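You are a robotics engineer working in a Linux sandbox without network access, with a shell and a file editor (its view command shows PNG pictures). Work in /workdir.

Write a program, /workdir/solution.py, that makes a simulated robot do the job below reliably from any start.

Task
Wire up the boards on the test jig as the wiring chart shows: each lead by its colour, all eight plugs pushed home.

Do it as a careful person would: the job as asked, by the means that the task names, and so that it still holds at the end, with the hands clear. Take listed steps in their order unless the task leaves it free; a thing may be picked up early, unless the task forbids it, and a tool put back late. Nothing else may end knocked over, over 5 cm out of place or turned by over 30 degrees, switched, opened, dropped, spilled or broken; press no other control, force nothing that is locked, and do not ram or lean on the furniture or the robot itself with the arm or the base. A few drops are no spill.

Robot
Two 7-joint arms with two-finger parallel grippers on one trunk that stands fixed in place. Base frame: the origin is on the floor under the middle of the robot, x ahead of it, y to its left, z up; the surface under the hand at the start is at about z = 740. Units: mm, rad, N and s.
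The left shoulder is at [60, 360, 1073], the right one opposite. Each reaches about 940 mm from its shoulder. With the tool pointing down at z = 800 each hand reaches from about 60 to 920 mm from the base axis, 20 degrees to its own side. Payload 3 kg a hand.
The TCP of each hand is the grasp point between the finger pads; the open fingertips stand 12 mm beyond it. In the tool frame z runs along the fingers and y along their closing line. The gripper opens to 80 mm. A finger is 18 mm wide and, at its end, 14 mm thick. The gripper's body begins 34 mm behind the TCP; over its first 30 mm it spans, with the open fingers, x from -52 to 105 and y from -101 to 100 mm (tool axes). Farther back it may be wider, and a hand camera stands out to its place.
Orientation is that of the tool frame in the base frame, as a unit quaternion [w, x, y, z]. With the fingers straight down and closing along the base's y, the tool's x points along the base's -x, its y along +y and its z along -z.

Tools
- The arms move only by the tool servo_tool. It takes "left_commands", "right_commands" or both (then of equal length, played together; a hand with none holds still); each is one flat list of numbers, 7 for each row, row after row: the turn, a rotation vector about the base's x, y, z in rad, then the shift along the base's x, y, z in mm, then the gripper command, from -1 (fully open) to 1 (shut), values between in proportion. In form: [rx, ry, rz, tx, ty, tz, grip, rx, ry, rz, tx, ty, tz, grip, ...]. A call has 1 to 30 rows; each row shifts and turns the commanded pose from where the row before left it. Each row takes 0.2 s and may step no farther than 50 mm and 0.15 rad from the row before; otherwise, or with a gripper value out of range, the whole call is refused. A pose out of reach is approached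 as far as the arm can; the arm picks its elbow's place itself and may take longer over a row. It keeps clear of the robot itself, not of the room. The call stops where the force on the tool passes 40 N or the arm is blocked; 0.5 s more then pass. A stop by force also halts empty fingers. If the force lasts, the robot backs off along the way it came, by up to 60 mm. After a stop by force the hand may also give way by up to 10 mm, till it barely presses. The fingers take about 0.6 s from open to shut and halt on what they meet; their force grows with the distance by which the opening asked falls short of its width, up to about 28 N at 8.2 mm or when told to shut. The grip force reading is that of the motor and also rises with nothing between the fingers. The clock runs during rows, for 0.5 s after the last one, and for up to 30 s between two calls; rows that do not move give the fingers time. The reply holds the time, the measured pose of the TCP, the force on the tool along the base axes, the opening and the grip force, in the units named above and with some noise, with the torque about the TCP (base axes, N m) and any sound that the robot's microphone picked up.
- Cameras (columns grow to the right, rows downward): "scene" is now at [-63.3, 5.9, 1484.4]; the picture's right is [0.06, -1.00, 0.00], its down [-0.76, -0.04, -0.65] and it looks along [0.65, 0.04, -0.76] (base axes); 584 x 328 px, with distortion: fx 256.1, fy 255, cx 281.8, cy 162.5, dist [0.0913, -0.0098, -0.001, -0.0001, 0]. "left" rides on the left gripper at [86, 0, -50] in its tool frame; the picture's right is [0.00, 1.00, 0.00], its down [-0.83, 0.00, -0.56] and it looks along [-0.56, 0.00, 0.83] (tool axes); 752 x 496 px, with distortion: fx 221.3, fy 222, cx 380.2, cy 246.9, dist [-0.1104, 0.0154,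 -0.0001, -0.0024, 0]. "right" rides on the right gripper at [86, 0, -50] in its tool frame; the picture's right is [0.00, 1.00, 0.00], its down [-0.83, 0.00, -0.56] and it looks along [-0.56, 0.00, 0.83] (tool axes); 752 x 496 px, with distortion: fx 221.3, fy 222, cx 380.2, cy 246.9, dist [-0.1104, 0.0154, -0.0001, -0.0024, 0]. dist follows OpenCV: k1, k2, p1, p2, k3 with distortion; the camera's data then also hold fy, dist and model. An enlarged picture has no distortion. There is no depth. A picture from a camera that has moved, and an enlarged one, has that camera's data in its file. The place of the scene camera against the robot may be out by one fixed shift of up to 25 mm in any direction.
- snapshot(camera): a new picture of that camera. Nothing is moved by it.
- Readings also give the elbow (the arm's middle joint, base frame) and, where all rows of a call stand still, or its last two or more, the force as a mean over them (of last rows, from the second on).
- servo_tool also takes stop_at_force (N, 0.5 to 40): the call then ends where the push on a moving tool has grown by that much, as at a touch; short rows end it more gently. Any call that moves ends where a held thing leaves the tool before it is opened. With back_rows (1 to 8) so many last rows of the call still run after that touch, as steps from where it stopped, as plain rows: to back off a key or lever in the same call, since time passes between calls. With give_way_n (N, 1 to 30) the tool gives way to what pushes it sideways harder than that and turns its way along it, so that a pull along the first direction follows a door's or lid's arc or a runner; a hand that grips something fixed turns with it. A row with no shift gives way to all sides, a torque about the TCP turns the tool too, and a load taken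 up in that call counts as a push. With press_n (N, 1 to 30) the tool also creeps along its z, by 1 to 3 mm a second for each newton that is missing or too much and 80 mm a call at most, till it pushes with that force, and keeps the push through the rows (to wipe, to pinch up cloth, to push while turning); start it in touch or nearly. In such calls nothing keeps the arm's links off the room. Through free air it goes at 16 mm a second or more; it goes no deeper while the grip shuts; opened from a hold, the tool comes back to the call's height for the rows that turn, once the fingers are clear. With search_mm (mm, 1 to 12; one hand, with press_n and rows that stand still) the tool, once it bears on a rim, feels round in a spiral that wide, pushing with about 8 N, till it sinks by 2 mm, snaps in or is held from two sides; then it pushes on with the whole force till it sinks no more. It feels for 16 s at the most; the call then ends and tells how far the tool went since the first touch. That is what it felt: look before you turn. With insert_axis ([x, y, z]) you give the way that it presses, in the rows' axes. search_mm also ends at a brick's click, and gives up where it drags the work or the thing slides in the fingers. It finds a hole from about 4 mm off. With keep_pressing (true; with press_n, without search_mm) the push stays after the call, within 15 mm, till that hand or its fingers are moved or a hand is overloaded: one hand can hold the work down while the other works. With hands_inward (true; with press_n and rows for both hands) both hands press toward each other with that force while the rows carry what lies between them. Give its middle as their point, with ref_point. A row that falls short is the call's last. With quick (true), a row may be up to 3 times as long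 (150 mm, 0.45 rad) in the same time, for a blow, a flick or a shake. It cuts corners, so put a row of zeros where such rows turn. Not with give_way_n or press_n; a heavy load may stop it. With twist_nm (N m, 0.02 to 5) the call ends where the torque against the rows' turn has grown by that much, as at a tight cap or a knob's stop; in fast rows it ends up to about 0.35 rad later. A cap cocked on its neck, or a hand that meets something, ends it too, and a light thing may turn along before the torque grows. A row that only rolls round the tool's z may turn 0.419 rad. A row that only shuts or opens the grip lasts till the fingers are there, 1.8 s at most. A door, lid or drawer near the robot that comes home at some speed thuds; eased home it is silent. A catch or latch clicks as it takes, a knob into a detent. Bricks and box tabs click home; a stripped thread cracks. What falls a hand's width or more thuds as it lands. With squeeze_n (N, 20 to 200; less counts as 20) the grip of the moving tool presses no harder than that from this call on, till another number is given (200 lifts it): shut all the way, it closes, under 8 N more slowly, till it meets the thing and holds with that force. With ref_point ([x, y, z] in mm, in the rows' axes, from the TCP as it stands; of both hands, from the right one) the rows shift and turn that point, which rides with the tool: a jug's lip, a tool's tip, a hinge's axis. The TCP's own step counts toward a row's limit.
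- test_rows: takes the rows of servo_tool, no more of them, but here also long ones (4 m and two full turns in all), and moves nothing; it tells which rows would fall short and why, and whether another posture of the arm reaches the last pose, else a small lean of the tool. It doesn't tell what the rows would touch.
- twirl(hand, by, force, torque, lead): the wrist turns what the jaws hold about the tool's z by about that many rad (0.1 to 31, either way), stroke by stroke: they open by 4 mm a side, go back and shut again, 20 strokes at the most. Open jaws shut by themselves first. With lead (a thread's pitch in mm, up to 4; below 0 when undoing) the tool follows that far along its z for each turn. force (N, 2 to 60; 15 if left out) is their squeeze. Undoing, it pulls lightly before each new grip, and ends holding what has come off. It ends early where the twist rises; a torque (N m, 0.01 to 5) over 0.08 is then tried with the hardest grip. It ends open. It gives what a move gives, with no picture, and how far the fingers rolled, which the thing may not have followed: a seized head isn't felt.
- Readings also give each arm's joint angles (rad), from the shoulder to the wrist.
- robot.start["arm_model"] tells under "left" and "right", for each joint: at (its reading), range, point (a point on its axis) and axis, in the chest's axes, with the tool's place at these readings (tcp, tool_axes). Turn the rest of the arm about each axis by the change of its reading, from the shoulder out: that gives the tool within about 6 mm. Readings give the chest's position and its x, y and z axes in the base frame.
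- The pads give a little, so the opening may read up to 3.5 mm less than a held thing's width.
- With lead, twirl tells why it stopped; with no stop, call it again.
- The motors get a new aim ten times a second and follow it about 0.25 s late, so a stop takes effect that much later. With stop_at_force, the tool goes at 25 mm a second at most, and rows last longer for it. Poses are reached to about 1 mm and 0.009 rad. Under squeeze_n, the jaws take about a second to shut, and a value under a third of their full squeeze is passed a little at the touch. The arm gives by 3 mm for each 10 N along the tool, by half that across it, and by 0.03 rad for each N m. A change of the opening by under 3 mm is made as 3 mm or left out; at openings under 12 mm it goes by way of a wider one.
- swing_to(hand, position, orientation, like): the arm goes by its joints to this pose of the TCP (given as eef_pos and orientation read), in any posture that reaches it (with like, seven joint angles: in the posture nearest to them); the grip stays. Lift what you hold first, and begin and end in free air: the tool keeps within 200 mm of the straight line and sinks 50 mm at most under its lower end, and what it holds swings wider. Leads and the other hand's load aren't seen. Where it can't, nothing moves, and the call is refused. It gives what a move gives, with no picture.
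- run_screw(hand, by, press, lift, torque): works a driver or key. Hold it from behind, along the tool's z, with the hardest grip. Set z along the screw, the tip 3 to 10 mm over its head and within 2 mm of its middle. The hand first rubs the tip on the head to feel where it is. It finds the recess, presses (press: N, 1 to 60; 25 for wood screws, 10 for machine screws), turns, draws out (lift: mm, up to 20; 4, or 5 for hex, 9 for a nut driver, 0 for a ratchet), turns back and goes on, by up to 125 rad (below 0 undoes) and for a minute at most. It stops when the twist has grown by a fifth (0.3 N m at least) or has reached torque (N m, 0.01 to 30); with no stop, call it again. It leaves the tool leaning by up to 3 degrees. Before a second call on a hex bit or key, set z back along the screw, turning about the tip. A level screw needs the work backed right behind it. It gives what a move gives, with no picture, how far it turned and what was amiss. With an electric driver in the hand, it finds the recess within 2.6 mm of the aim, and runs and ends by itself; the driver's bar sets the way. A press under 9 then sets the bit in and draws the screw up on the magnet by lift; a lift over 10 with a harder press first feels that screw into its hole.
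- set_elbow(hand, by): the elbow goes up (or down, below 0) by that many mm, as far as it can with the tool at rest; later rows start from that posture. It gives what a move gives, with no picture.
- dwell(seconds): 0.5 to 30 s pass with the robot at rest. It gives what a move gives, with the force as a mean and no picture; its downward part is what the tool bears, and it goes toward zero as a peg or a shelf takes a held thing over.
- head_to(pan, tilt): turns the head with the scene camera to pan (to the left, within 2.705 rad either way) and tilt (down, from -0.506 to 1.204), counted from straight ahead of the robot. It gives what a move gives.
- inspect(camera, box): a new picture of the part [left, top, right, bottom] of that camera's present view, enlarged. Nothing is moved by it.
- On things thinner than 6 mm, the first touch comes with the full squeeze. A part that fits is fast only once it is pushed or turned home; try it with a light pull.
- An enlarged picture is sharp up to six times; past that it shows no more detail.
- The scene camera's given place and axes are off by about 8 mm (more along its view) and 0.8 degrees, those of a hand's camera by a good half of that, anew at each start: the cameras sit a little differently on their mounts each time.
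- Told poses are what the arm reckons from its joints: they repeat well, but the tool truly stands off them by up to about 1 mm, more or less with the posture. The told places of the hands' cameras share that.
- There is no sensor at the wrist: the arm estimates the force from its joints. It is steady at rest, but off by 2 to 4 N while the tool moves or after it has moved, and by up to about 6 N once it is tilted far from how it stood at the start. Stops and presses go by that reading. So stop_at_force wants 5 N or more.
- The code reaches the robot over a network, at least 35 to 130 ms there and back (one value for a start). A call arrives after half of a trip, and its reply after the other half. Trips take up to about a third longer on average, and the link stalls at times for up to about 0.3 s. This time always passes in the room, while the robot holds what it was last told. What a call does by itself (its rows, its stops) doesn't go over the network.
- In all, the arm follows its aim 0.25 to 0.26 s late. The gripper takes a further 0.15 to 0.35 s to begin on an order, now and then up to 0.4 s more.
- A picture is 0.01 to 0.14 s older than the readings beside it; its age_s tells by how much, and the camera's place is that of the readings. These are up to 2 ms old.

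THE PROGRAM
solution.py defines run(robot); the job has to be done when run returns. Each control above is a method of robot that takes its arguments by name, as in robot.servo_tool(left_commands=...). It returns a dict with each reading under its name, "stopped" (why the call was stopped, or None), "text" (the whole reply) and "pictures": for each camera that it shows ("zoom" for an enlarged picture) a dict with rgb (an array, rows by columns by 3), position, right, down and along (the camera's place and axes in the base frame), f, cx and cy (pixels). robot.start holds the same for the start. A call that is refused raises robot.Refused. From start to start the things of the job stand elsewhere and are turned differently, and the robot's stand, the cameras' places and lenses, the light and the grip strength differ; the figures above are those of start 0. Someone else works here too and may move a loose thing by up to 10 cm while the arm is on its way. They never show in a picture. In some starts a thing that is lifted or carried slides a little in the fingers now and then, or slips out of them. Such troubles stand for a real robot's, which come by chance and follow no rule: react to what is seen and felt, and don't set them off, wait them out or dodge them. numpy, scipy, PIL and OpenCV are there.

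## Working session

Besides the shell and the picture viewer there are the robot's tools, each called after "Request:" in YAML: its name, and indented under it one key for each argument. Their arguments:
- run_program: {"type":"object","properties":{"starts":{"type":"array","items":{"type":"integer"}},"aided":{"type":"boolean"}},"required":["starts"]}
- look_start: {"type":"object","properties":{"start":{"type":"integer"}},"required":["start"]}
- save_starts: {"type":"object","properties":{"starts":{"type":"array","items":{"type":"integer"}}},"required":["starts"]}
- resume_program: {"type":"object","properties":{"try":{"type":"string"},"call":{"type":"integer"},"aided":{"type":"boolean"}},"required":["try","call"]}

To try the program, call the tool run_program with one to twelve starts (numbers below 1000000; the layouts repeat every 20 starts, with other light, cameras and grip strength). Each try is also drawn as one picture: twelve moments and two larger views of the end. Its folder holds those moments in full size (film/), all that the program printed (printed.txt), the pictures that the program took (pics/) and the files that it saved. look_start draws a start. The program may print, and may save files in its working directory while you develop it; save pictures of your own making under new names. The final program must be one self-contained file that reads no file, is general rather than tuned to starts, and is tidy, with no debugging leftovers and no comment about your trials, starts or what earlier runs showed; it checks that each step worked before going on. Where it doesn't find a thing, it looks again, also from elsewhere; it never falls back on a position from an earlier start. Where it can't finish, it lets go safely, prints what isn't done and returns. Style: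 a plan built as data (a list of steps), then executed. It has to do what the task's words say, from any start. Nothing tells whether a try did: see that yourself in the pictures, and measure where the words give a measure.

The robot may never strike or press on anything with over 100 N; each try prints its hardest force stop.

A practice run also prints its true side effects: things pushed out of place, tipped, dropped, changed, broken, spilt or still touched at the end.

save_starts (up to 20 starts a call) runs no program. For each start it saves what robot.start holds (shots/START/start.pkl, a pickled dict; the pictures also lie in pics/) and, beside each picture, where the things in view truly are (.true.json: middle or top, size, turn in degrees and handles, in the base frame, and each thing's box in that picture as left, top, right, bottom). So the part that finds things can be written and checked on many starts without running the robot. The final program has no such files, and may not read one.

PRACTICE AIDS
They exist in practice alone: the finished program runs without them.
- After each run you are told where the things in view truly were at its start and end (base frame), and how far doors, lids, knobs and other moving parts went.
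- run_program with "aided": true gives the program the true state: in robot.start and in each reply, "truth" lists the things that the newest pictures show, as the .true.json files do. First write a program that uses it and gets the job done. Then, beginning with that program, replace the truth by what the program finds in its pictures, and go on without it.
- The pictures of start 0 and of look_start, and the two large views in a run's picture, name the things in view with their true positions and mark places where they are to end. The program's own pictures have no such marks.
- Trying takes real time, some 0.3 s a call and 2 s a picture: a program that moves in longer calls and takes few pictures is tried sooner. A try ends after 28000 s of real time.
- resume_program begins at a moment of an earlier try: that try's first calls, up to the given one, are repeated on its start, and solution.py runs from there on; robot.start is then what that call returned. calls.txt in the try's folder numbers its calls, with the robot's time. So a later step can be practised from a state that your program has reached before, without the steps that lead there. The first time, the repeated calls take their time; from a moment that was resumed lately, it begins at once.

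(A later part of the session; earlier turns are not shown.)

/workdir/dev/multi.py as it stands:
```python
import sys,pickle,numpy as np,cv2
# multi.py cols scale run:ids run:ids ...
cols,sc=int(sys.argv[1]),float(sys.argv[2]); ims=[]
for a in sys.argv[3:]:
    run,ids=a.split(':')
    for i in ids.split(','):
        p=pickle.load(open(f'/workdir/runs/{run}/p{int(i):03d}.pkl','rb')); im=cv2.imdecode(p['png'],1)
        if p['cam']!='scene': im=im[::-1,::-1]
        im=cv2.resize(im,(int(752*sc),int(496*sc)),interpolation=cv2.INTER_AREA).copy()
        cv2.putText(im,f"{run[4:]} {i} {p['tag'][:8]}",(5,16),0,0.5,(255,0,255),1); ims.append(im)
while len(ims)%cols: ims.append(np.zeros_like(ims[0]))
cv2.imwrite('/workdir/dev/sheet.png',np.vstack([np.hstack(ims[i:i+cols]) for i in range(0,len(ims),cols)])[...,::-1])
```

```bash
cat /workdir/src/f_handle.py
```

```text
# ---------------------------------------------------------------- handling a plug

def look_from_both_sides(hand, plug):
    hand.set_opening(80, wait=False)
    views = []
    for side in (1, -1):
        hand.put_eye(plug.place + turned(plug.yaw) @ [-40.0, 65.0 * side, 125.0], hand.wrist_yaw(plug.yaw))
        views.append(hand.look(box_round(plug.at([-15.0, 0.0, 0.0]), plug.axes, [55, 45, 15])))
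    return views


def measure_lying(hand, plug):
    """A plug on the table as it lies now, and the views that show it."""
    views = look_from_both_sides(hand, plug)
    guesses = [found for _, found in lying_plugs(views[-1], hand.jig, plug.colour)
               if np.linalg.norm(found.place - plug.place) < 20] + [plug]
    raised = [guesses[0].moved([0, 0, up, 0, dip, 0]) for up, dip in ((5, 0), (4, 0.2), (4, -0.2), (10, 0))]
    plug, agreement = best_fit(views, guesses + raised, [5, 5, 4, 0.2, 0.2, 0.2])
    if agreement < 0.45:
        raise Trouble(f"the {plug.colour} plug is not where it was seen")
    return plug, views


def measure_socketed(hand, letter, colour):
    """The plug whose pin is in a socket (None if there is none), and the views that show it."""
    seated = hand.jig.seated(letter, colour)
    views = look_from_both_sides(hand, seated)
    guesses = [seated.moved([-out, 0, 0, 0, 0, 0]) for out in (0, 4, 8, 12)]
    plug, agreement = best_fit(views, guesses, [5, 2, 2, 0.1, 0.1, 0.1])
    return (plug if agreement > 0.45 and in_socket(hand.jig, plug, letter) else None), views


def in_socket(jig, plug, letter):
    depth, left, up = jig.local(plug.tip)
    return depth > 0.5 and np.hypot(left - SOCKETS[letter][0], up) < 4


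def is_home(jig, plug, letter, leeway):
    """A plug that is home sits flush against its socket, though it has a little play sideways."""
    tail = [-BODY_LENGTH / 2 - SLEEVE_LENGTH, 0.0, 0.0]
    depth, left, up = (plug.at(tail) - jig.seated(letter, plug.colour).at(tail)) @ jig.axes
    return depth > -HOME_SLACK[0] - leeway and np.hypot(left, up) < HOME_SLACK[1] + leeway


def hover(hand, plug, views):
    """Stand over a plug, ready to take it. Gives the plug, looked at once more, and its surroundings."""
    hand.set_opening(plug.width + 2 * FINGER_GAP, wait=False)
    over = np.append(plug.place[:2], hand.jig.table + CARRY_HEIGHT + 8)
    hand.go((over, hand.wrist_yaw(plug.yaw), hand.lean_for(over)), rest=2)
    view = hand.look(box_round(plug.at([-15.0, 0.0, 0.0]), plug.axes, [45, 40, 15]))
    again, agreement = fit_plug([view], plug, [3, 3, 0.5, 0.02, 0.02, 0.1])
    if agreement < 0.35 or np.linalg.norm(again.place - plug.place) > 3:
        raise Trouble(f"the {plug.colour} plug has moved")
    plug, _ = fit_plug(views + [view], plug, [3, 3, 3, 0.2, 0.2, 0.2])
    return plug, Surroundings(views + [view], hand.jig, plug)


def take(hand, plug, grip, goal):
    """Come down round a plug and shut the fingers on it, leaning them as far as the way to its goal needs."""
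    along, lift = grip
    yaw, pitch = hand.wrist_yaw(plug.yaw), hand.lean_for(plug.place, goal)
    place = plug.at([along, 0.0, 0.0]) + turned(yaw, pitch)[:, 2] * lift
    place[2] = max(place[2], hand.jig.table + FINGERTIP + 1.2 + FINGER_WIDTH / 2 * pitch)
    hand.go((np.append(place[:2], hand.jig.table + CARRY_HEIGHT), yaw, pitch))
    hand.go((place + 14 * UP, yaw, pitch), stop_at_force=TOUCH_FORCE - 3)
    hand.shift(place - hand.place, rest=1, stop_at_force=TOUCH_FORCE - 3)
    if hand.place[2] > place[2] + 3.5:
        raise Trouble(f"the fingers met something over the {plug.colour} plug")
    hand.set_opening(0)
    least = plug.width - 3 if along > -BODY_LENGTH / 2 else 1.0
    if not least < hand.opening < plug.width + 1.2:
        raise Trouble(f"the fingers did not shut on the {plug.colour} plug alone")
    hand.held = Plug(plug.colour, plug.place, turned(hand.angles[0], plug.pitch)).within(hand)
    hand.held.place[1] = 0.0


def release(hand):
    """Open the fingers a little, and wide once they are over the other plugs, so that nothing rides up in them."""
    if hand.grip > 0.9:
        hand.set_opening(hand.opening + 2 * FINGER_GAP + 1)
        hand.shift(17 * UP)
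        hand.set_opening(50)
    hand.held = None
    hand.rise(hand.jig.table + CARRY_HEIGHT + 20)


def level_pitch(hand):
    """The tool's pitch at which the held plug lies level."""
    return hand.angles[1] - hand.held.out_of(hand).pitch


def back_off(hand, gap):
    """Bring the held plug's tip at least some way back from the sockets."""
    overhang = hand.jig.local(hand.held.out_of(hand).tip)[0] + gap
    if overhang > 0:
        hand.shift(-overhang * hand.jig.axes[:, 0], stop_at_force=TOUCH_FORCE)


def carry(hand, place):
    """Lift the held plug over the others, and bring the TCP over a place with the plug facing the jig."""
    back_off(hand, 8.0)
    height = hand.jig.table + CARRY_HEIGHT
    hand.go((np.append(hand.place[:2], height), *hand.angles[:2]),
            (np.append(place[:2], height), hand.jig.yaw, np.clip(level_pitch(hand), -MOST_PITCH, MOST_PITCH)),
            stop_at_force=TOUCH_FORCE)


def put_down(hand):
    """Lay the held plug on the table, clear of the jig, and let go of it."""
    back_off(hand, 30.0)
    drop = min(hand.held.out_of(hand).place[2] - BODY_HEIGHT / 2, hand.place[2] - FINGERTIP - 1) - hand.jig.table
    hand.shift(-(drop - 0.5) * UP, stop_at_force=TOUCH_FORCE - 4)
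    release(hand)


def sight_held(hand, also):
    """See how the plug sits in the fingers, in a picture that holds some other points too."""
    guess = hand.held.out_of(hand)
    if hand.opening < guess.width - 3:
        raise Trouble(f"the {guess.colour} plug has slipped from the fingers")
    view = hand.look(np.vstack([box_round(guess.place, guess.axes, [30, 16, 12]), also]))
    view.masks = colour_masks(view.rgb, leeway=1.0)

    def beside_fingers(points):
        local = (points - hand.place) @ hand.axes
        return (local[:, 0] > FINGER_WIDTH / 2 + 1.5) | (np.abs(local[:, 1]) < guess.width / 2 - 1.5)

    guesses = [guess.moved([along, 0, up, 0, dip, 0])
               for dip in (0, 0.25, -0.25, 0.5, -0.5) for along, up in ((0, 0), (-5, 0), (5, 0), (0, -4))]
    plug, agreement = best_fit([view], guesses, [6, 1, 5, 0.01, 0.2, 0.01], beside_fingers)
    if agreement < 0.55:
        raise Trouble(f"the {guess.colour} plug was not made out in the fingers")
    hand.held = plug.within(hand)
    return view


def aim(hand, tip):
    """The stop at which the held plug lies along the sockets' axis with its tip at a place."""
    pitch = level_pitch(hand)
    if abs(pitch) > MOST_PITCH + 0.03:
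        raise Trouble(f"the {hand.held.colour} plug sits askew in the fingers")
    return tip - fingers_down(hand.jig.yaw, pitch) @ hand.held.tip, hand.jig.yaw, pitch


def sight_hole(hand, letter):
    """Hold the plug some way before its socket, and see both in one picture. Gives the hole's place."""
    jig, hole = hand.jig, hand.jig.hole(letter)
    hand.go(aim(hand, hole - 26 * jig.axes[:, 0]), rest=2, stop_at_force=TOUCH_FORCE)
    view = sight_held(hand, box_round(hole, jig.axes, [1, 18, 14]))
    seen = [view.on_plane(pixel, hole, jig.axes[:, 0]) for pixel, _, _ in find_holes(view, hole[2], jig.yaw)]
    return min((place for place in seen if np.linalg.norm(place - hole) < 3.5),
               key=lambda place: np.linalg.norm(place - hole), default=hole)


def line_up(hand, hole):
    """Bring the plug's tip just before a hole."""
    forward = hand.jig.axes[:, 0]
    hand.go(aim(hand, hole - 13 * forward), rest=1, stop_at_force=TOUCH_FORCE)
    sight_held(hand, [hole])
    for standoff in (8.0, 3.5):
        hand.go(aim(hand, hole - standoff * forward), rest=1)
    if (hand.held.place @ fingers_down())[0] < FINGER_WIDTH / 2 - BODY_LENGTH / 2 + 0.8:
        raise Trouble(f"the {hand.held.colour} plug sits too far back in the fingers")


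def standing_out(hand):
    """How far the held plug's body is from the sockets' faces."""
    return hand.held.pin - hand.jig.local(hand.held.out_of(hand).tip)[0]


def push(hand):
    """Feel the held plug into the hole before it and press it home; True if it was heard to snap."""
    heard = ""
    for force in SEATING_FORCES:
        heard += hand.send([[0.0] * 6] * 2, press_n=force, search_mm=3.0, insert_axis=hand.jig.axes[:, 0].tolist())
        if "snap" in heard and standing_out(hand) < 0.8 or standing_out(hand) > hand.held.pin - 2:
            break
    return "snap" in heard


def withdraw(hand):
    """Draw the held plug straight back till its tip is clear of the jig."""
    hand.shift((standing_out(hand) - hand.held.pin - 15) * hand.jig.axes[:, 0], pace=4.0, stop_at_force=30.0)
    if hand.stopped:
        raise Trouble(f"the {hand.held.colour} plug did not come out")


def insert(hand, letter):
    """Push the held plug home from before its socket; after a miss, draw back and aim anew."""
    for attempt in range(4):
        line_up(hand, sight_hole(hand, letter))
        if push(hand) or attempt > 1 and standing_out(hand) < 1:
            return
        withdraw(hand)
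    raise Trouble(f"the {hand.held.colour} plug did not go into {letter}")
```

```bash
cd /workdir/runs/028_start69; grep -n "" printed.txt | sed -n '/plug_in G left/,/did not come out/p' | cut -c1-420 | head -70; grep -n "did not come" printed.txt
```

```text
2:~G J H G (fingers met something over green p) G pull E D C A G miss miss (green plug did not come out) K G (right hand was stopped: stopped in row) G POP (fingers met something over green p) H pull (fingers met something over blue pl) H (fingers met something over blue pl) H pull H G ?K ?J ?H ?G ?E ?D ?C ?A | t 761.4 pics 143 elbow 368.1
```

```bash
cat /workdir/src/e_hand.py; cat /workdir/dev/dbg.py
```

```text
# ---------------------------------------------------------------- the robot

class Rig:
    """The robot and its latest readings."""

    def __init__(self, robot):
        self.robot = robot
        self.readings = robot.start
        self.hands = {name: Hand(self, name) for name in SIDE}
        self.active = self.hands["left"]

    def zoom(self, camera, whole, points, mount=None):
        """An enlarged picture that holds the points; whole is the camera's full view as it stands."""
        pixels = whole.project(np.reshape(points, (-1, 3)))
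        size = np.array(whole.rgb.shape[1::-1])
        low = np.clip(pixels.min(0), 0, size - 40)
        high = np.clip(pixels.max(0), low + 30, size)
        reply = self.robot.inspect(camera=camera, box=[int(v) for v in (*low, *high)])
        return View(reply["pictures"]["zoom"], mount)

    def take_turn(self, hand):
        """Clear the way for one hand, and bring it over the table with its elbow in."""
        for other in self.hands.values():
            if other is not hand:
                other.park()
        self.active = hand
        if hand.parked and hand.jig is not None:
            hand.put_eye(hand.jig.at(-200, 100 * hand.side, 300), hand.jig.yaw)


class Hand:
    """One arm with its gripper and camera, and the jig as that arm measures it."""

    def __init__(self, rig, name):
        self.rig, self.name, self.side = rig, name, SIDE[name]
        self.mount, self.jig = np.zeros(6), None
        self.grip, self.yaw, self.held = -1.0, 0.0, None
        self.lens = rig.readings["pictures"][name]
        told = View(self.lens)
        self.eye, self.eye_axes = (told.place - self.place) @ self.axes, self.axes.T @ told.axes

    @property
    def place(self):
        return np.array(self.rig.readings[self.name + "_eef_pos"], float)

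    @property
    def axes(self):
        return Rotation.from_quat(np.roll(self.rig.readings[self.name + "_orientation"], -1)).as_matrix()

    @property
    def angles(self):
        """Yaw, pitch and roll; the yaw is counted on past half a turn."""
        roll, dip, yaw = Rotation.from_matrix(self.axes @ fingers_down().T).as_euler("xyz")
        return np.array([self.yaw + wrapped(yaw - self.yaw), -dip, roll])

    @property
    def opening(self):
        return self.rig.readings[self.name + "_opening"]

    @property
    def stopped(self):
        return self.rig.readings["stopped"]

    @property
    def parked(self):
        return np.linalg.norm(self.place - PARKING[self.name]) < 10

    @property
    def shoulder(self):
        return np.array([SHOULDER[0], SHOULDER[1] * self.side])

    def spare_reach(self, place):
        return REACH - np.linalg.norm(place[..., :2] - self.shoulder, axis=-1)

    def wrist_yaw(self, yaw):
        """The same heading, counted from the middle of the wrist's range."""
        middle = -0.9 * self.side
        return middle + wrapped(yaw - middle)

    def ease(self, plug):
        """How well the hand gets at a plug; below zero it doesn't."""
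        spare_turn = WRIST_RANGE - abs(self.wrist_yaw(plug.yaw) + 0.9 * self.side)
        return min(self.spare_reach(plug.place) + MOST_LEAN * REACH_PER_LEAN, 400 * spare_turn)

    def lean_for(self, *places):
        """How far the fingers have to lean forward to reach all the places."""
        return float(np.clip((15 - self.spare_reach(np.array(places)).min()) / REACH_PER_LEAN, 0.0, MOST_LEAN))

    def send(self, rows, **options):
        """Play rows of turn and shift; gives the reply's text."""
        text = ""
        for first in range(0, len(rows), 30):
            commands = [float(v) for row in rows[first:first + 30] for v in (*row, self.grip)]
            self.rig.readings = self.rig.robot.servo_tool(**{self.name + "_commands": commands}, **options)
            self.yaw = self.angles[0]
            text += self.rig.readings["text"]
            if self.stopped:
                break
        return text

    def go(self, *stops, pace=45.0, rest=0, **options):
        """Move freely through stops of (place, yaw) or (place, yaw, pitch), then stand for rest rows."""
        place, angles, axes, rows = self.place, self.angles, self.axes, []
        for target, yaw, *pitch in stops:
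            change = np.array([yaw, pitch[0] if pitch else 0.0, 0.0]) - angles
            count = int(np.ceil(max(np.linalg.norm(target - place) / pace, np.abs(change).sum() / 0.14, 1)))
            for _ in range(count):
                angles = angles + change / count
                before, axes = axes, turned(*angles) @ fingers_down()
                rows.append([*Rotation.from_matrix(axes @ before.T).as_rotvec(), *(target - place) / count])
            place = target
        self.yaw = (self.yaw + angles[0]) / 2       # within half a turn of wherever the move ends
        self.send(rows + [[0.0] * 6] * rest, **options)
        if self.stopped:
            raise Trouble(f"the {self.name} hand was stopped: {self.stopped}")

    def shift(self, by, pace=45.0, rest=0, **options):
        """Move along a line on which the hand may meet something; gives the reply's text."""
        count = max(int(np.ceil(np.linalg.norm(by) / pace)), 1)
        return self.send([[0.0, 0.0, 0.0, *np.asarray(by) / count]] * count + [[0.0] * 6] * rest, **options)

    def set_opening(self, width, wait=True):
        self.grip = float(np.clip(1 - width / 40, -1, 1))
        if wait:
            self.send([[0.0] * 6] * 3)

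    def rise(self, height):
        if self.place[2] < height - 3:
            self.shift((height - self.place[2]) * UP, pace=30.0)

    def swing(self, place, orientation, joints):
        """Go by the joints to a pose, in a posture near the given one, if there is a way."""
        with suppress(self.rig.robot.Refused):
            self.rig.readings = self.rig.robot.swing_to(hand=self.name, position=[float(v) for v in place],
                                                        orientation=list(orientation), like=[float(v) for v in joints])

    def tuck_elbow(self):
        """High in free air, swing the elbow a little inward, away from whatever stands beside the bench."""
        joints = np.array(self.rig.readings[self.name + "_joint angles"], float)
        swivel = joints[2] + 0.25 * self.side
        if abs(swivel) > 0.2 and self.place[2] > TABLE_Z + 180:
            joints[[0, 2]] += swivel, -swivel
            self.swing(self.place, self.rig.readings[self.name + "_orientation"], joints)

    def park(self):
        """Stand high beside the work, out of the other hand's way."""
        if self.parked:
            return
        self.rise(TABLE_Z + 200)
        self.swing(PARKING[self.name], [0.0, 0.0, 1.0, 0.0], self.rig.robot.start[self.name + "_joint angles"])
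        if not self.parked:
            self.go((np.array(PARKING[self.name]), 0.0))
        self.yaw = 0.0

    def put_eye(self, eye, yaw=0.0, pitch=0.0):
        """Bring the camera to a place, or as near as the arm and the room allow, and let it come to rest."""
        place = eye - fingers_down(yaw, pitch) @ self.eye
        if self.jig is not None:
            ahead, left, _ = self.jig.local(place + HAND_CORNERS @ turned(yaw).T).T
            place -= self.jig.axes @ [max(ahead.max() - ROOM_AHEAD, 0.0),
                                      max(left.max() - ROOM_ASIDE, 0.0) + min(left.min() + ROOM_ASIDE, 0.0), 0.0]
        place[:2] += (place[:2] - self.shoulder) * min(self.spare_reach(place), 0.0) / REACH
        self.go((place, yaw, pitch), rest=2)
        self.tuck_elbow()

    def look(self, points):
        axes = self.axes @ self.eye_axes
        whole = dict(self.lens, position=self.place + self.axes @ self.eye,
                     right=axes[:, 0], down=axes[:, 1], along=axes[:, 2])
        return self.rig.zoom(self.name, View(whole, self.mount), points, self.mount)


def box_round(middle, axes, half):
    """The corners and edge middles of a box."""
    signs = np.array([[x, y, z] for x in (-1, 0, 1) for y in (-1, 0, 1) for z in (-1, 1)])
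    return middle + (signs * half) @ axes.T


def find_jig(hand):
    """Look along the bench for the row of sockets; gives a first jig and the sightings."""
    height = TABLE_Z + HOLE_HEIGHT
    for x, y, z in ((350, 70, 950), (450, 0, 920), (280, 140, 930), (520, 100, 960)):
        eye = np.array([x, y * hand.side, z], float)
        hand.put_eye(eye, pitch=0.4)
        sightings = []
        for left in (150.0, -150.0):
            middle = np.array([x + 360, left + y * hand.side / 2, height])
            view = hand.look(box_round(middle, np.eye(3), [130, 170, 15]))
            sightings.append((view, find_holes(view, height)))
        holes = [hole for _, holes in sightings for hole in holes if hole[2][0] < x + 650]
        jig = match_row(holes, view.place) if len(holes) > 4 else None
        if jig is not None:
            return jig, sightings
    raise Trouble("the jig was not found")


def calibrate(hand):
    """Measure the jig, and how the hand's camera sits on its mount, from views with different turns."""
    hand.set_opening(80, wait=False)
    jig, sightings = find_jig(hand)
    views = [(0.0, 0.3, 180, 150), (0.55, 0.2, 160, 150), (0.0, 0.0, 140, 130), (-0.55, 0.2, 160, 130),
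             (-0.4, 0.35, 190, 60), (0.4, 0.35, 190, 60), (0.0, 0.2, 190, 200)]
    for count, (yaw, pitch, distance, left) in enumerate(views, 1):
        target = jig.at(0.0, left * hand.side)
        along = fingers_down(jig.yaw + yaw, pitch) @ hand.eye_axes[:, 2]
        hand.put_eye(target - distance * along, jig.yaw + yaw, pitch)
        view = hand.look(box_round(target, jig.axes, [10, 0.75 * distance, 15]))
        sightings.append((view, find_holes(view, jig.middle[2], jig.yaw)))
        if count >= 4:
            found, mount, agreeing = adjust(sightings, jig)
            if sum(n >= 3 for n in agreeing[2:]) >= 4:
                hand.jig, hand.mount = found, mount
                return
    raise Trouble(f"the {hand.name} camera could not be calibrated on the jig")


def read_wiring(rig):
    """Read the chart with the head's camera, failing that with a hand's."""
    hand = rig.hands["right"]
    jig = hand.jig
    corners = chart_sheet(jig, 20.0)
    hand.park()
    whole = View(rig.robot.snapshot(camera="scene")["pictures"]["scene"])
    wiring = read_chart(rig.zoom("scene", whole, corners), jig)
    for back, left in ((280, 0), (340, -70), (240, 50)):
        if wiring is None:
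            hand.put_eye(jig.at(-back, left, 210), jig.yaw, 0.6)
            wiring = read_chart(hand.look(corners), jig)
    if wiring is None:
        raise Trouble("the wiring chart could not be read")
    return wiring




# ---- development only
import pickle as _pk, time as _tm, sys as _sys
np.set_printoptions(precision=1, suppress=True, linewidth=200)
_N=[0]; _LOG=open('log.txt','w'); _SUM=[]
def _p(*a):
    print(*a,file=_LOG,flush=True)
_print=print
def print(*a,**k):
    if 'file' in k: return _print(*a,**k)
    _p('##',*a)
    if not str(a[0]).startswith('Taking'): _print(*a)
    elif 'dropped' not in a[0]: _SUM.append('('+a[0][20:62].replace('the ','')+')')
def _pl(p): return f'{p.colour} {p.place} y{np.degrees(p.yaw):.0f} p{np.degrees(p.pitch):.0f}' if p is not None else None
def _wrap():
    oz=Rig.zoom
    def zoom(self,camera,whole,points,mount=None):
        v=oz(self,camera,whole,points,mount); _N[0]+=1
        f=_sys._getframe(1); tag=f.f_back.f_code.co_name if f.f_code.co_name=='look' else f.f_code.co_name
        p=dict(v.picture); p['png']=cv2.imencode('.png',p.pop('rgb'))[1]
        p.update(cam=camera,tag=tag,mount=mount,truth=self.robot.last_truth,state={k:x for k,x in self.readings.items() if k not in('pictures','text','truth','arm_model')},
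                 jig=None if camera=='scene' or self.hands[camera].jig is None else (self.hands[camera].jig.middle,self.hands[camera].jig.yaw))
        _pk.dump(p,open(f'p{_N[0]:03d}.pkl','wb')); _p(f'  [pic {_N[0]} {camera} {tag} call {self.robot.calls} t {self.readings["clock"]}]')
        return v
    Rig.zoom=zoom
    G=globals()
    def hook(name,after=None,before=None):
        f=G[name]
        def g(*a,**k):
            if before: before(*a,**k)
            out=f(*a,**k)
            if after: after(out,*a,**k)
            return out
        g.__name__=name; G[name]=g
    hook('best_fit',lambda o,*a,**k:_p('    fit',_pl(o[0]),f'{o[1]:.2f}'))
    hook('hover',lambda o,h,p,v:_p('    hover',_pl(o[0]),np.array([o[1].hindrance(g) for g in BODY_GRIPS+TAIL_GRIPS]),o[1].cord_behind))
    hook('take',lambda o,h,p,g,l:_p('    took',g,round(h.angles[1],2),h.place,h.opening))
    hook('sight_held',lambda o,h,a:_p('    held',h.held.place@fingers_down(),f'pitch {np.degrees(h.held.out_of(h).pitch-h.angles[1]):.1f}'))
    hook('sight_hole',lambda o,h,l:_p('    hole off',o-h.jig.hole(l)))
    hook('line_up',lambda o,h,hole:(setattr(h,'hole',hole),_p('    lined up',(h.held.out_of(h).tip-hole)@h.jig.axes)))
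    hook('push',lambda o,h:(_p('    push',o,h.held.colour,(h.held.out_of(h).tip-h.hole)@h.jig.axes),o or _SUM.append('miss')))
    hook('measure_socketed',lambda o,h,l,c:_p('    socket',l,None if o[0] is None else (h.jig.local(o[0].at([-25,0,0]))-[-40,SOCKETS[l][0],0],is_home(h.jig,o[0],l,0))))
    hook('calibrate',lambda o,h:_p('    jig',h.jig,h.mount[:3],np.degrees(h.mount[3:])))
    hook('survey',lambda b,j,h:_p('  survey',''.join(b.socketed),{l:(b.jig.local(p.place)[:2].round().tolist(),round(np.degrees(p.yaw))) for l,p in b.loose.items()}))
    hook('make_plan',lambda o,j,b:_p('  plan',' '.join(s.action.__name__[:2]+s.letter+s.hand.name[0] for s in o)))
    for n,c in (('plug_in',''),('move_aside','~'),('make_sure','?')):
        hook(n,before=lambda j,s,n=n,c=c:(_p('STEP',n,s.letter,s.hand.name,_pl(s.plug),s.spot,'call',j.rig.robot.calls),_SUM.append(c+s.letter)))
    hook('pull_clear',before=lambda *a:(_p('    PULL'),_SUM.append('pull')))
_wrap()
class _Spy:
    def __init__(s,r): s.r=r; s.start=r.start; s.Refused=r.Refused; s.last_truth=None; s.calls=0; s.t=0; s.elbow=0
    def __getattr__(s,n):
        f=getattr(s.r,n)
        def g(**k):
            out=f(**k); s.calls+=1
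            if out.get('truth'): s.last_truth=out['truth']
            if n!='inspect' and 'left_elbow' in out: s.elbow=max(getattr(s,'elbow',0),out['left_elbow'][1])
            if n=='swing_to': _p('  [swing',k['hand'],out[k['hand']+'_joint angles'],out[k['hand']+'_elbow'],out['stopped'],']')
            if 'leant' in out['text']: _SUM.append('LEANT')
            if 'pop' in out['text']: _SUM.append('POP')
            if n=='servo_tool':
                s.t=out['clock']
                h='left' if 'left_commands' in k else 'right'
                ex=[l[:110] for l in out['text'].split('\n') if l and not l.startswith(('left','right','chest','head','clock','truth','hardest','stops so'))]
                if ex or out['stopped']: _p('  [call',s.calls,h,out[h+'_eef_pos'],'F',out[h+'_force'],'open',out[h+'_opening'],ex,']')
            return out
        return g
_run=run
def run(robot):
    s=_Spy(robot)
    try: _run(s)
    finally: print(' '.join(_SUM),'| t',s.t,'pics',_N[0],'elbow',s.elbow)
```

```bash
cd /workdir/runs/028_start69; ls | head -8; ls | tail -5; sed -n '/STEP plug_in G left/,/did not come out/p' log.txt | cut -c1-420 | head -70
```

```text
calls.txt
film
film.png
log.txt
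p001.pkl
p002.pkl
p003.pkl
p004.pkl
p142.pkl
p143.pkl
pics
printed.txt
solution.py
STEP plug_in G left green [482.7 -95.7 746.5] y27 p2 [480.1  -2.6 747.1] call 242
  [pic 73 left look_from_both_sides call 244 t 395.2]
  [pic 74 left look_from_both_sides call 246 t 397.0]
    fit green [482.9 -94.1 746.8] y26 p-0 0.99
  [pic 75 left hover call 248 t 399.3]
    hover green [482.9 -94.1 746.8] y26 p-0 [0. 0. 0. 0. 0. 0. 0. 0. 0. 0. 0. 0.] False
    took (-2.0, 7.0) 0.0 [480.7 -95.1 754. ] 13.4
  [pic 76 left sight_held call 255 t 417.9]
    fit green [647.4   1.9 770.3] y-0 p4 1.00
    held [ 4.6  1.3 -8.5] pitch 3.2
    hole off [-0.   0.1  0.3]
  [pic 77 left sight_held call 257 t 419.5]
    fit green [657.7   1.6 773. ] y-0 p-1 1.00
    held [ 3.8  1.1 -8.1] pitch 2.4
    lined up [-3.   0.2  0.7]
  [call 260 left [678.9, -0.3, 780.6] F [-1.7, 0.1, 0.1] open 13.4 ['the left tool went since the first touch: [4.8, 0.1, 0.1]', 'stopped in row 2 (left hand): it sank and bears again, or is held from two sides; the commanded pose is now th'] ]
  [call 261 left [678.8, -0.0, 780.8] F [-2.2, 0.0, -0.1] open 13.4 ['the left tool went since the first touch: [0.0, 0.2, 0.2]', 'stopped in row 2 (left hand): it sank and bears again, or is held from two sides; the commanded pose is now th'] ]
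  [call 262 left [678.9, 0.1, 780.8] F [-3.5, 0.6, 0.0] open 13.4 ['the left tool went since the first touch: [0.1, 0.1, 0.0]', 'stopped in row 2 (left hand): it sank and bears again, or is held from two sides; the commanded pose is now th'] ]
    push False green [11.  -0.6 -0.5]
  [pic 78 left sight_held call 265 t 446.6]
    fit green [644.1   1.1 771.7] y-0 p-1 0.97
    held [ 3.2  1.3 -7.8] pitch 1.4
    hole off [ 0.  -0.   0.1]
  [pic 79 left sight_held call 267 t 448.2]
    fit green [660.2   1.4 769.3] y0 p5 0.94
    held [ 5.5  1.3 -9.8] pitch 5.8
    lined up [-3.8  0.4 -0.4]
  [call 270 left [676.8, -0.8, 782.0] F [-2.2, 0.7, 1.1] open 13.4 ['the left tool went since the first touch: [3.1, -0.6, -0.2]', 'stopped in row 2 (left hand): it sank and bears again, or is held from two sides; the commanded pose is now th'] ]
  [call 271 left [677.0, -0.6, 782.4] F [-3.6, 0.6, 0.3] open 13.4 ['the left tool went since the first touch: [0.2, 0.2, 0.3]', 'stopped in row 2 (left hand): it sank and bears again, or is held from two sides; the commanded pose is now th'] ]
  [call 272 left [677.2, -0.4, 782.5] F [-2.5, 1.0, 0.2] open 13.4 ['the left tool went since the first touch: [0.2, 0.3, 0.1]', 'stopped in row 2 (left hand): it sank and bears again, or is held from two sides; the commanded pose is now th'] ]
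    push False green [10.2 -0.1 -0.6]
  [call 273 left [674.5, -0.5, 782.6] F [-6.6, 1.4, 2.5] open 13.4 ['stopped in row 4 (left hand): the force on the tool changed by as much as was asked; the commanded pose now li'] ]
## Taking stock again: the green plug did not come out
```

```bash
cat /workdir/src/a_head.py; cat /workdir/src/d_find.py
```

```text
"""Wire up the boards on the test jig as the wiring chart shows.

Each hand calibrates its camera on the jig's sockets, and the chart is read.
Then the plugs go in one by one: find them from above, choose one that lies
free, take it by its sides, see how it sits in the fingers, and push it home.
All lengths are in mm, angles in rad, places in the robot's base frame.
"""
from collections import Counter
from contextlib import suppress
from dataclasses import dataclass, field
from functools import cached_property, partial
from itertools import permutations
from typing import Callable

import cv2
import numpy as np
from scipy.optimize import least_squares
from scipy.spatial import cKDTree
from scipy.spatial.transform import Rotation

# The jig: each socket's place along the row (to the left of its middle) and its kind.
SOCKETS = {
    "A": (267.5, "barrel"), "B": (197.5, "barrel"), "C": (147.5, "barrel"),
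    "D": (97.5, "barrel"), "E": (39.5, "barrel"), "F": (-8.5, "jack"),
    "G": (-56.5, "jack"), "H": (-104.5, "flat"), "J": (-177.5, "flat"),
    "K": (-267.5, "jack"),
}
HOLE_SIZE = {"barrel": (6.3, 6.3), "jack": (4.3, 4.3), "flat": (16.3, 6.2)}
HOLE_HEIGHT = 31.7          # of the sockets' axes over the table
TABLE_Z = 740.0
ROOM_AHEAD, ROOM_ASIDE = 115.0, 480.0       # how far from the row's middle a low hand may stand

# The leads: hue range in degrees, least saturation, kind of plug, width of its body, length of its pin.
LEADS = {
    "yellow": dict(hue=(35, 68), vivid=0.4, kind="barrel", width=14.0, pin=10.0),
    "orange": dict(hue=(5, 31), vivid=0.5, kind="barrel", width=14.0, pin=10.0),
    "blue": dict(hue=(210, 240), vivid=0.4, kind="flat", width=21.0, pin=9.0),
    "green": dict(hue=(100, 165), vivid=0.28, kind="jack", width=14.0, pin=14.0),
}
BODY_LENGTH, BODY_HEIGHT, BODY_ROUNDING = 30.0, 14.0, 3.35
SLEEVE_LENGTH, SLEEVE_RADII = 10.0, (4.15, 2.9)
CORD_RADIUS, CORD_LENGTH = 2.2, 310.0

# The robot.
SIDE = {"left": 1, "right": -1}
SHOULDER = np.array([60.0, 360.0])
REACH = 795.0               # from the shoulder, seen from above, with the fingers down
MOST_LEAN, REACH_PER_LEAN = 0.26, 160.0     # leaning the fingers forward adds to the reach
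PARKING = {"left": (470.0, 285.0, 1080.0), "right": (480.0, -360.0, 1060.0)}
WRIST_RANGE = 2.7           # either way from the middle of its range
HAND_CORNERS = np.array([[x, y, 0.0] for x in (-105, 52) for y in (-101, 101)])
FINGERTIP = 12.0            # beyond the TCP
FINGER_WIDTH, FINGER_THICKNESS = 18.0, 14.0
UP = np.array([0.0, 0.0, 1.0])

# Handling. A grip is the TCP's place along the plug and over its axis; the high grips
# keep the fingertips over cords that lie flat, and the tail grips serve to pull a plug clear.
BODY_GRIPS = [(-2.0, 7.0), (-6.0, 7.0), (2.5, 7.0), (-2.0, 10.0), (-6.0, 10.0), (2.5, 10.0)]
TAIL_GRIPS = [(-14.0, 7.0), (-25.0, 7.0), (-14.0, 10.0), (-25.0, 10.0), (-35.0, 6.5), (-45.0, 6.5)]
FINGER_GAP = 3.0            # on each side of a plug, before the fingers shut
CARRY_HEIGHT = 58.0         # of the TCP over the table
MOST_PITCH = 0.28           # of the tool, near the table and the jig
TOUCH_FORCE = 14.0
SEATING_FORCES = (22.0, 28.0, 28.0)
HOME_SLACK = (0.9, 3.2)     # of a plug's tail when the plug is home: along the socket and across it
MOST_ATTEMPTS = 8           # for each socket
MOST_PLANS = 50


class Trouble(Exception):
    """A step did not work out; the message says how."""


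# ---------------------------------------------------------------- geometry

def turned(yaw=0.0, pitch=0.0, roll=0.0):
    """Axes whose x heads along yaw and rises by pitch."""
    return Rotation.from_euler("xyz", [roll, -pitch, yaw]).as_matrix()


def fingers_down(yaw=0.0, pitch=0.0):
    """The tool's axes with the fingers down and the camera looking along yaw."""
    return turned(yaw, pitch) @ np.diag([-1.0, 1.0, -1.0])


def heading(direction):
    return float(np.arctan2(direction[1], direction[0]))


def wrapped(angle):
    return (angle + np.pi) % (2 * np.pi) - np.pi


def disc(diameter):
    size = int(diameter) | 1
    return cv2.getStructuringElement(cv2.MORPH_ELLIPSE, (size, size))


class View:
    """A picture with its camera; mount corrects the camera's told place and axes."""

    def __init__(self, picture, mount=None):
        self.picture = picture
        self.rgb = picture["rgb"]
        self.focal = np.array([picture["f"], picture.get("fy", picture["f"])], float)
        self.centre = np.array([picture["cx"], picture["cy"]], float)
        self.dist = np.array(picture.get("dist", np.zeros(5)), float)
        told = np.array([picture["right"], picture["down"], picture["along"]], float).T
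        u, _, vt = np.linalg.svd(told)
        self.told_axes = u @ vt
        self.remount(np.zeros(6) if mount is None else mount)

    @cached_property
    def masks(self):
        return colour_masks(self.rgb)

    def remount(self, mount):
        self.place = np.array(self.picture["position"], float) + self.told_axes @ mount[:3]
        self.axes = self.told_axes @ Rotation.from_rotvec(mount[3:]).as_matrix()

    def project(self, points):
        local = (np.asarray(points, float) - self.place) @ self.axes
        depth = np.maximum(local[..., 2], 1e-3)
        x, y = local[..., 0] / depth, local[..., 1] / depth
        if self.dist.any():
            k1, k2, p1, p2, k3 = self.dist
            r2 = np.minimum(x * x + y * y, 9.0)
            radial = 1 + k1 * r2 + k2 * r2 ** 2 + k3 * r2 ** 3
            x, y = (x * radial + 2 * p1 * x * y + p2 * (r2 + 2 * x * x),
                    y * radial + p1 * (r2 + 2 * y * y) + 2 * p2 * x * y)
        return np.stack([x, y], -1) * self.focal + self.centre

    def on_plane(self, pixels, point, normal):
        """Where the rays through pixels of an enlarged picture meet a plane."""
        flat = (np.asarray(pixels, float) - self.centre) / self.focal
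        rays = np.concatenate([flat, np.ones(flat.shape[:-1] + (1,))], -1) @ self.axes.T
        return self.place + rays * ((point - self.place) @ normal / (rays @ normal))[..., None]

    def scale(self, point):
        """Pixels to the mm at a point."""
        return self.focal[0] / max((point - self.place) @ self.axes[:, 2], 1.0)

    def shows(self, points, margin=0):
        pixels = self.project(points)
        size = np.array(self.rgb.shape[1::-1])
        return np.all((pixels >= margin) & (pixels <= size - 1 - margin), -1)

    def sample(self, image, points):
        """The values of an image of this view at a grid of points."""
        pixels = self.project(points).astype(np.float32)
        return cv2.remap(image, pixels[..., 0], pixels[..., 1], cv2.INTER_LINEAR)


def plug_stencils(width, yaw, spacing):
    """Weights for where a plug heading along yaw shows its colour from above, and for where it doesn't."""
    span = np.arange(-24, 25) * spacing
    ahead, left = np.meshgrid(span, span, indexing="ij")
    x, y = ahead * np.cos(yaw) + left * np.sin(yaw), np.abs(left * np.cos(yaw) - ahead * np.sin(yaw))
    body = (np.abs(x) < BODY_LENGTH / 2) & (y < width / 2)
    tail = (x < -BODY_LENGTH / 2) & (x > -32) & (y < 3)
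    beside = (x > -28) & (x < 20) & (y > width / 2 + 4) & (y < width / 2 + 9)
    before = (x > 20) & (x < 32) & (y < width / 2)
    return 0.7 * body / body.sum() + 0.3 * tail / tail.sum(), 0.7 * beside / beside.sum() + 0.4 * before / before.sum()


def table_grid(jig, height, spacing):
    """Points over the table in front of the jig; rows run ahead and columns to the left."""
    ahead, left = np.meshgrid(np.arange(-340.0, -10.0, spacing), np.arange(-440.0, 440.0, spacing), indexing="ij")
    return jig.middle + np.stack([ahead, left, np.full_like(left, height - HOLE_HEIGHT)], -1) @ jig.axes.T


def lying_plugs(view, jig, colour):
    """The plugs of one colour that a view shows on the table, as (likeness, plug), the likeliest first."""
    spacing, yaws = 1.5, np.linspace(-np.pi, np.pi, 36, endpoint=False)
    grid = table_grid(jig, BODY_HEIGHT / 2, spacing)
    own = view.sample(view.masks[colour].astype(np.float32), grid)
    covered = view.sample(sum(view.masks.values()).astype(np.float32), grid)
    stencils = [plug_stencils(LEADS[colour]["width"], yaw, spacing) for yaw in yaws]
    weigh = partial(cv2.filter2D, ddepth=-1, borderType=cv2.BORDER_CONSTANT)
    scores = np.array([weigh(own + 0.4 * (covered - own), kernel=inside) - weigh(own, kernel=outside)
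                       for inside, outside in stencils])
    best, found = scores.max(0), []
    while best.max() > 0.6 and len(found) < 4:
        cell = np.unravel_index(best.argmax(), best.shape)
        guess = Plug(colour, grid[cell], turned(jig.yaw + yaws[scores[:, cell[0], cell[1]].argmax()]))
        plug, agreement = fit_plug([view], guess, [5, 5, 1, 0.05, 0.05, 0.2])
        if best[cell] + agreement > 1.15 and jig.local(plug.place)[0] < -10:
            found.append((best[cell] + agreement, plug))
        along, across, _ = np.moveaxis(np.abs((grid - guess.place) @ guess.axes), -1, 0)
        best[(along < 28) & (across < 13)] = 0
    return sorted(found, key=lambda pair: -pair[0])


def shows_colour(view, plug):
    """The share of a plug's body at which a view has the plug's colour."""
    along, across = np.meshgrid(np.linspace(-13, 7, 11), np.linspace(-4, 4, 5))
    points = plug.at(np.stack([along, across, np.zeros_like(along)], -1))
    return float(view.sample(view.masks[plug.colour].astype(np.float32), points).mean())


class Surroundings:
    """The points round a plug, in its axes, that cords take up, and those that other plugs or the jig do.

    A point counts as taken where every view shows a lead at it, and two agree on the colour.
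    """

    def __init__(self, views, jig, plug):
        local = np.stack(np.meshgrid(np.arange(-57.0, 15.0), np.arange(-38.0, 39.0), np.arange(-5.0, 36.0)), -1)
        local = local.reshape(-1, local.shape[2], 3)
        points = plug.at(local)
        votes, bulk, covered = dict.fromkeys(LEADS, 0), dict.fromkeys(LEADS, 0), True
        for view in views:
            scale = view.scale(plug.place)
            masks = {colour: mask.astype(np.float32) for colour, mask in view.masks.items()}
            covered &= view.sample(cv2.erode(sum(masks.values()), disc(1.4 * scale)), points) > 0.5
            for colour, mask in masks.items():
                votes[colour] += view.sample(mask, points) > 0.5
                bulk[colour] += view.sample(cv2.morphologyEx(mask, cv2.MORPH_OPEN, disc(11.5 * scale)), points) > 0.5
        beyond_itself = np.abs(local[..., 1]) > np.where(local[..., 0] < -25, 9, plug.width / 2 + 2)
        votes[plug.colour] *= beyond_itself
        bulk[plug.colour] *= beyond_itself
        ahead, _, up = np.moveaxis(jig.local(points), -1, 0)
        self.half_width = plug.width / 2
        self.cords = local[covered & (np.max(list(votes.values()), 0) >= 2)]
        self.solids = local[covered & (np.max(list(bulk.values()), 0) >= 2) | (ahead > np.where(up < -10, -11, -1))]

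    def in_the_way(self, points, grip, beside):
        """How many of the points lie over the fingertips of a grip, up to some way beside the plug."""
        along, lift = grip
        x, y, z = points.T
        return int(np.sum((np.abs(x - along) < FINGER_WIDTH / 2 + 0.5) & (np.abs(y) < self.half_width + beside)
                          & (z > lift - FINGERTIP + 1)))

    def hindrance(self, grip):
        """Below 1 a grip can be made. Fingertips may press a cord aside or down, if they stop above it."""
        span = FINGER_GAP + FINGER_THICKNESS + 1
        hard = self.in_the_way(self.solids, grip, span) + self.in_the_way(self.cords, grip, FINGER_GAP - 1)
        pressed = self.in_the_way(self.cords, grip, span)
        soft = min(pressed / 4000, 0.5) if grip[1] > FINGERTIP - 3 else min(pressed / 12, 1.0)
        return max(hard - 5, 0) / 20 + soft

    def freest(self, grips):
        return min(grips, key=lambda grip: self.hindrance(grip) + 0.02 * grips.index(grip))

    @property
    def cord_behind(self):
        """Whether the plug's shoulders would hook a cord if it were drawn backward."""
        return np.sum((self.cords[:, 0] < -BODY_LENGTH / 2) & (np.abs(self.cords[:, 1]) < self.half_width + 1)) > 20
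```

```bash
cd /workdir/runs/028_start69; grep -n "jig Jig" log.txt | cut -c1-250; grep -h "push\|lined up\|held \|went since\|^STEP plug" log.txt | cut -c1-230 | tail -75; cd /workdir/dev; python3 multi.py 2 0.9 028_start69:76,77,78,79
```

```text
9:    jig Jig(middle=array([700.1,  57.7, 771.8]), yaw=np.float64(0.0012796914685469845)) [ 2.9 -1.2 -8.3] [-0.1 -0.1 -0.1]
18:    jig Jig(middle=array([699.1,  56.1, 771.7]), yaw=np.float64(0.0006293338329142422)) [ 3.1  4.4 -1.8] [-0.5  0.1  0.2]
    lined up [-3.9 -0.  -0.8]
  [call 160 left [683.7, 95.7, 779.4] F [-1.1, -0.8, 0.3] open 13.4 ['the left tool went since the first touch: [7.2, -0.1, 0.4]', 'heard: snap', 'stopped in row 2 (left hand): it sank and bears again, or is held from two sides; t
    push True orange [ 9.4 -0.2  0.2]
STEP plug_in D left orange [655.8 173.5 746.9] y-1 p-1 [639.9 157.6 747.1] call 167
  [pic 55 left sight_held call 180 t 293.4]
    held [ 4.1  1.3 -8.4] pitch 4.6
  [pic 56 left sight_held call 182 t 295.0]
    held [ 2.1  1.5 -7.5] pitch 1.9
    lined up [-3.7 -0.7 -0.6]
  [call 185 left [683.1, 153.8, 779.7] F [-1.9, -0.8, -1.4] open 13.4 ['the left tool went since the first touch: [7.9, 0.0, 0.2]', 'heard: snap', 'stopped in row 2 (left hand): it sank and bears again, or is held from two sides; 
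    push True orange [ 9.9 -0.1 -0.1]
STEP plug_in C left yellow [536.1 218.2 746.5] y-39 p0 [499.9 217.4 747.1] call 192
  [pic 62 left sight_held call 205 t 334.1]
    held [ 3.3  1.4 -7.8] pitch 5.7
  [pic 63 left sight_held call 207 t 335.7]
    held [ 2.2  1.3 -6.5] pitch 4.6
    lined up [-2.9 -0.5  0.7]
  [call 210 left [683.4, 203.8, 779.8] F [-5.0, 0.4, 1.2] open 13.4 ['the left tool went since the first touch: [7.4, 0.1, 0.3]', 'heard: snap', 'stopped in row 2 (left hand): it sank and bears again, or is held from two sides; th
    push True yellow [10.1 -0.2  0.9]
STEP plug_in A left yellow [617.6 289.  746.6] y27 p-2 [619.7 327.5 747.1] call 217
  [pic 69 left sight_held call 230 t 373.4]
    held [ 1.4  1.  -6.2] pitch 1.4
  [pic 70 left sight_held call 232 t 374.9]
    held [ 1.2  1.1 -6.1] pitch 1.1
    lined up [-3.5 -0.1 -0.3]
  [call 235 left [683.1, 323.7, 778.9] F [-2.7, -0.7, 0.4] open 13.4 ['the left tool went since the first touch: [7.6, 0.1, 0.2]', 'heard: snap', 'stopped in row 2 (left hand): it sank and bears again, or is held from two sides; t
    push True yellow [ 9.4 -0.2  0.6]
STEP plug_in G left green [482.7 -95.7 746.5] y27 p2 [480.1  -2.6 747.1] call 242
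  [pic 76 left sight_held call 255 t 417.9]
    held [ 4.6  1.3 -8.5] pitch 3.2
  [pic 77 left sight_held call 257 t 419.5]
    held [ 3.8  1.1 -8.1] pitch 2.4
    lined up [-3.   0.2  0.7]
  [call 260 left [678.9, -0.3, 780.6] F [-1.7, 0.1, 0.1] open 13.4 ['the left tool went since the first touch: [4.8, 0.1, 0.1]', 'stopped in row 2 (left hand): it sank and bears again, or is held from two sides; the commanded pose
  [call 261 left [678.8, -0.0, 780.8] F [-2.2, 0.0, -0.1] open 13.4 ['the left tool went since the first touch: [0.0, 0.2, 0.2]', 'stopped in row 2 (left hand): it sank and bears again, or is held from two sides; the commanded pos
  [call 262 left [678.9, 0.1, 780.8] F [-3.5, 0.6, 0.0] open 13.4 ['the left tool went since the first touch: [0.1, 0.1, 0.0]', 'stopped in row 2 (left hand): it sank and bears again, or is held from two sides; the commanded pose 
    push False green [11.  -0.6 -0.5]
  [pic 78 left sight_held call 265 t 446.6]
    held [ 3.2  1.3 -7.8] pitch 1.4
  [pic 79 left sight_held call 267 t 448.2]
    held [ 5.5  1.3 -9.8] pitch 5.8
    lined up [-3.8  0.4 -0.4]
  [call 270 left [676.8, -0.8, 782.0] F [-2.2, 0.7, 1.1] open 13.4 ['the left tool went since the first touch: [3.1, -0.6, -0.2]', 'stopped in row 2 (left hand): it sank and bears again, or is held from two sides; the commanded po
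  [call 271 left [677.0, -0.6, 782.4] F [-3.6, 0.6, 0.3] open 13.4 ['the left tool went since the first touch: [0.2, 0.2, 0.3]', 'stopped in row 2 (left hand): it sank and bears again, or is held from two sides; the commanded pose
  [call 272 left [677.2, -0.4, 782.5] F [-2.5, 1.0, 0.2] open 13.4 ['the left tool went since the first touch: [0.2, 0.3, 0.1]', 'stopped in row 2 (left hand): it sank and bears again, or is held from two sides; the commanded pose
    push False green [10.2 -0.1 -0.6]
STEP plug_in K right green [ 566.1 -165.1  746.6] y-59 p-1 [ 560.4 -212.5  747.1] call 284
  [pic 85 right sight_held call 297 t 518.1]
    held [ 2.2  0.2 -7.1] pitch 1.5
  [pic 86 right sight_held call 299 t 519.7]
    held [ 1.7  0.3 -7. ] pitch 1.6
    lined up [-3.3 -0.1 -0.2]
  [call 302 right [682.7, -211.4, 779.7] F [-1.9, 0.5, 1.1] open 13.3 ['the right tool went since the first touch: [9.8, 0.0, 0.3]', 'heard: snap', 'stopped in row 2 (right hand): it sank and bears again, or is held from two sides
    push True green [13.8  0.1  0.7]
STEP plug_in G right green [661.8 -27.6 746.8] y25 p-1 [639.1  26.1 747. ] call 309
STEP plug_in G right green [658.7 -29.1 746.7] y28 p-1 [639.1  26.1 747. ] call 321
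STEP plug_in H right blue [675.3 -59.  746.8] y5 p-0 [ 639.2 -103.9  747. ] call 334
STEP plug_in H right blue [676.3 -59.3 746.7] y4 p-0 [ 639.2 -103.9  747. ] call 347
STEP plug_in H right blue [676.6 -59.4 746.6] y4 p-0 [ 639.2 -103.9  747. ] call 360
STEP plug_in H right blue [634.8 -54.9 746.4] y21 p-1 [639.2 -83.9 747. ] call 380
  [pic 117 right sight_held call 393 t 663.3]
    held [ 1.5  0.  -5.9] pitch -0.3
  [pic 118 right sight_held call 395 t 664.8]
    held [ 1.5  0.2 -6.3] pitch 0.2
    lined up [-3.4 -0.1  0.1]
  [call 398 right [682.4, -48.4, 779.0] F [-3.3, 0.8, -2.0] open 20.4 ['the right tool went since the first touch: [6.8, 0.1, 0.3]', 'heard: snap', 'stopped in row 2 (right hand): it sank and bears again, or is held from two sides
    push True blue [8.6 0.2 0.3]
STEP plug_in G right green [606.3 -12.8 746.7] y58 p0 [579.1  16.  747. ] call 405
  [pic 124 right sight_held call 418 t 701.5]
    held [ 2.  -0.  -6.9] pitch 0.4
  [pic 125 right sight_held call 420 t 703.0]
    held [ 1.8  0.1 -6.4] pitch 1.0
    lined up [-3.1  0.2  0.2]
  [call 423 right [682.5, -0.4, 779.5] F [-2.2, 2.4, -0.2] open 13.4 ['the right tool went since the first touch: [12.6, 0.2, 0.8]', 'heard: snap', 'stopped in row 2 (right hand): it sank and bears again, or is held from two sides
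    push True green [13.9  0.   0.8]
```

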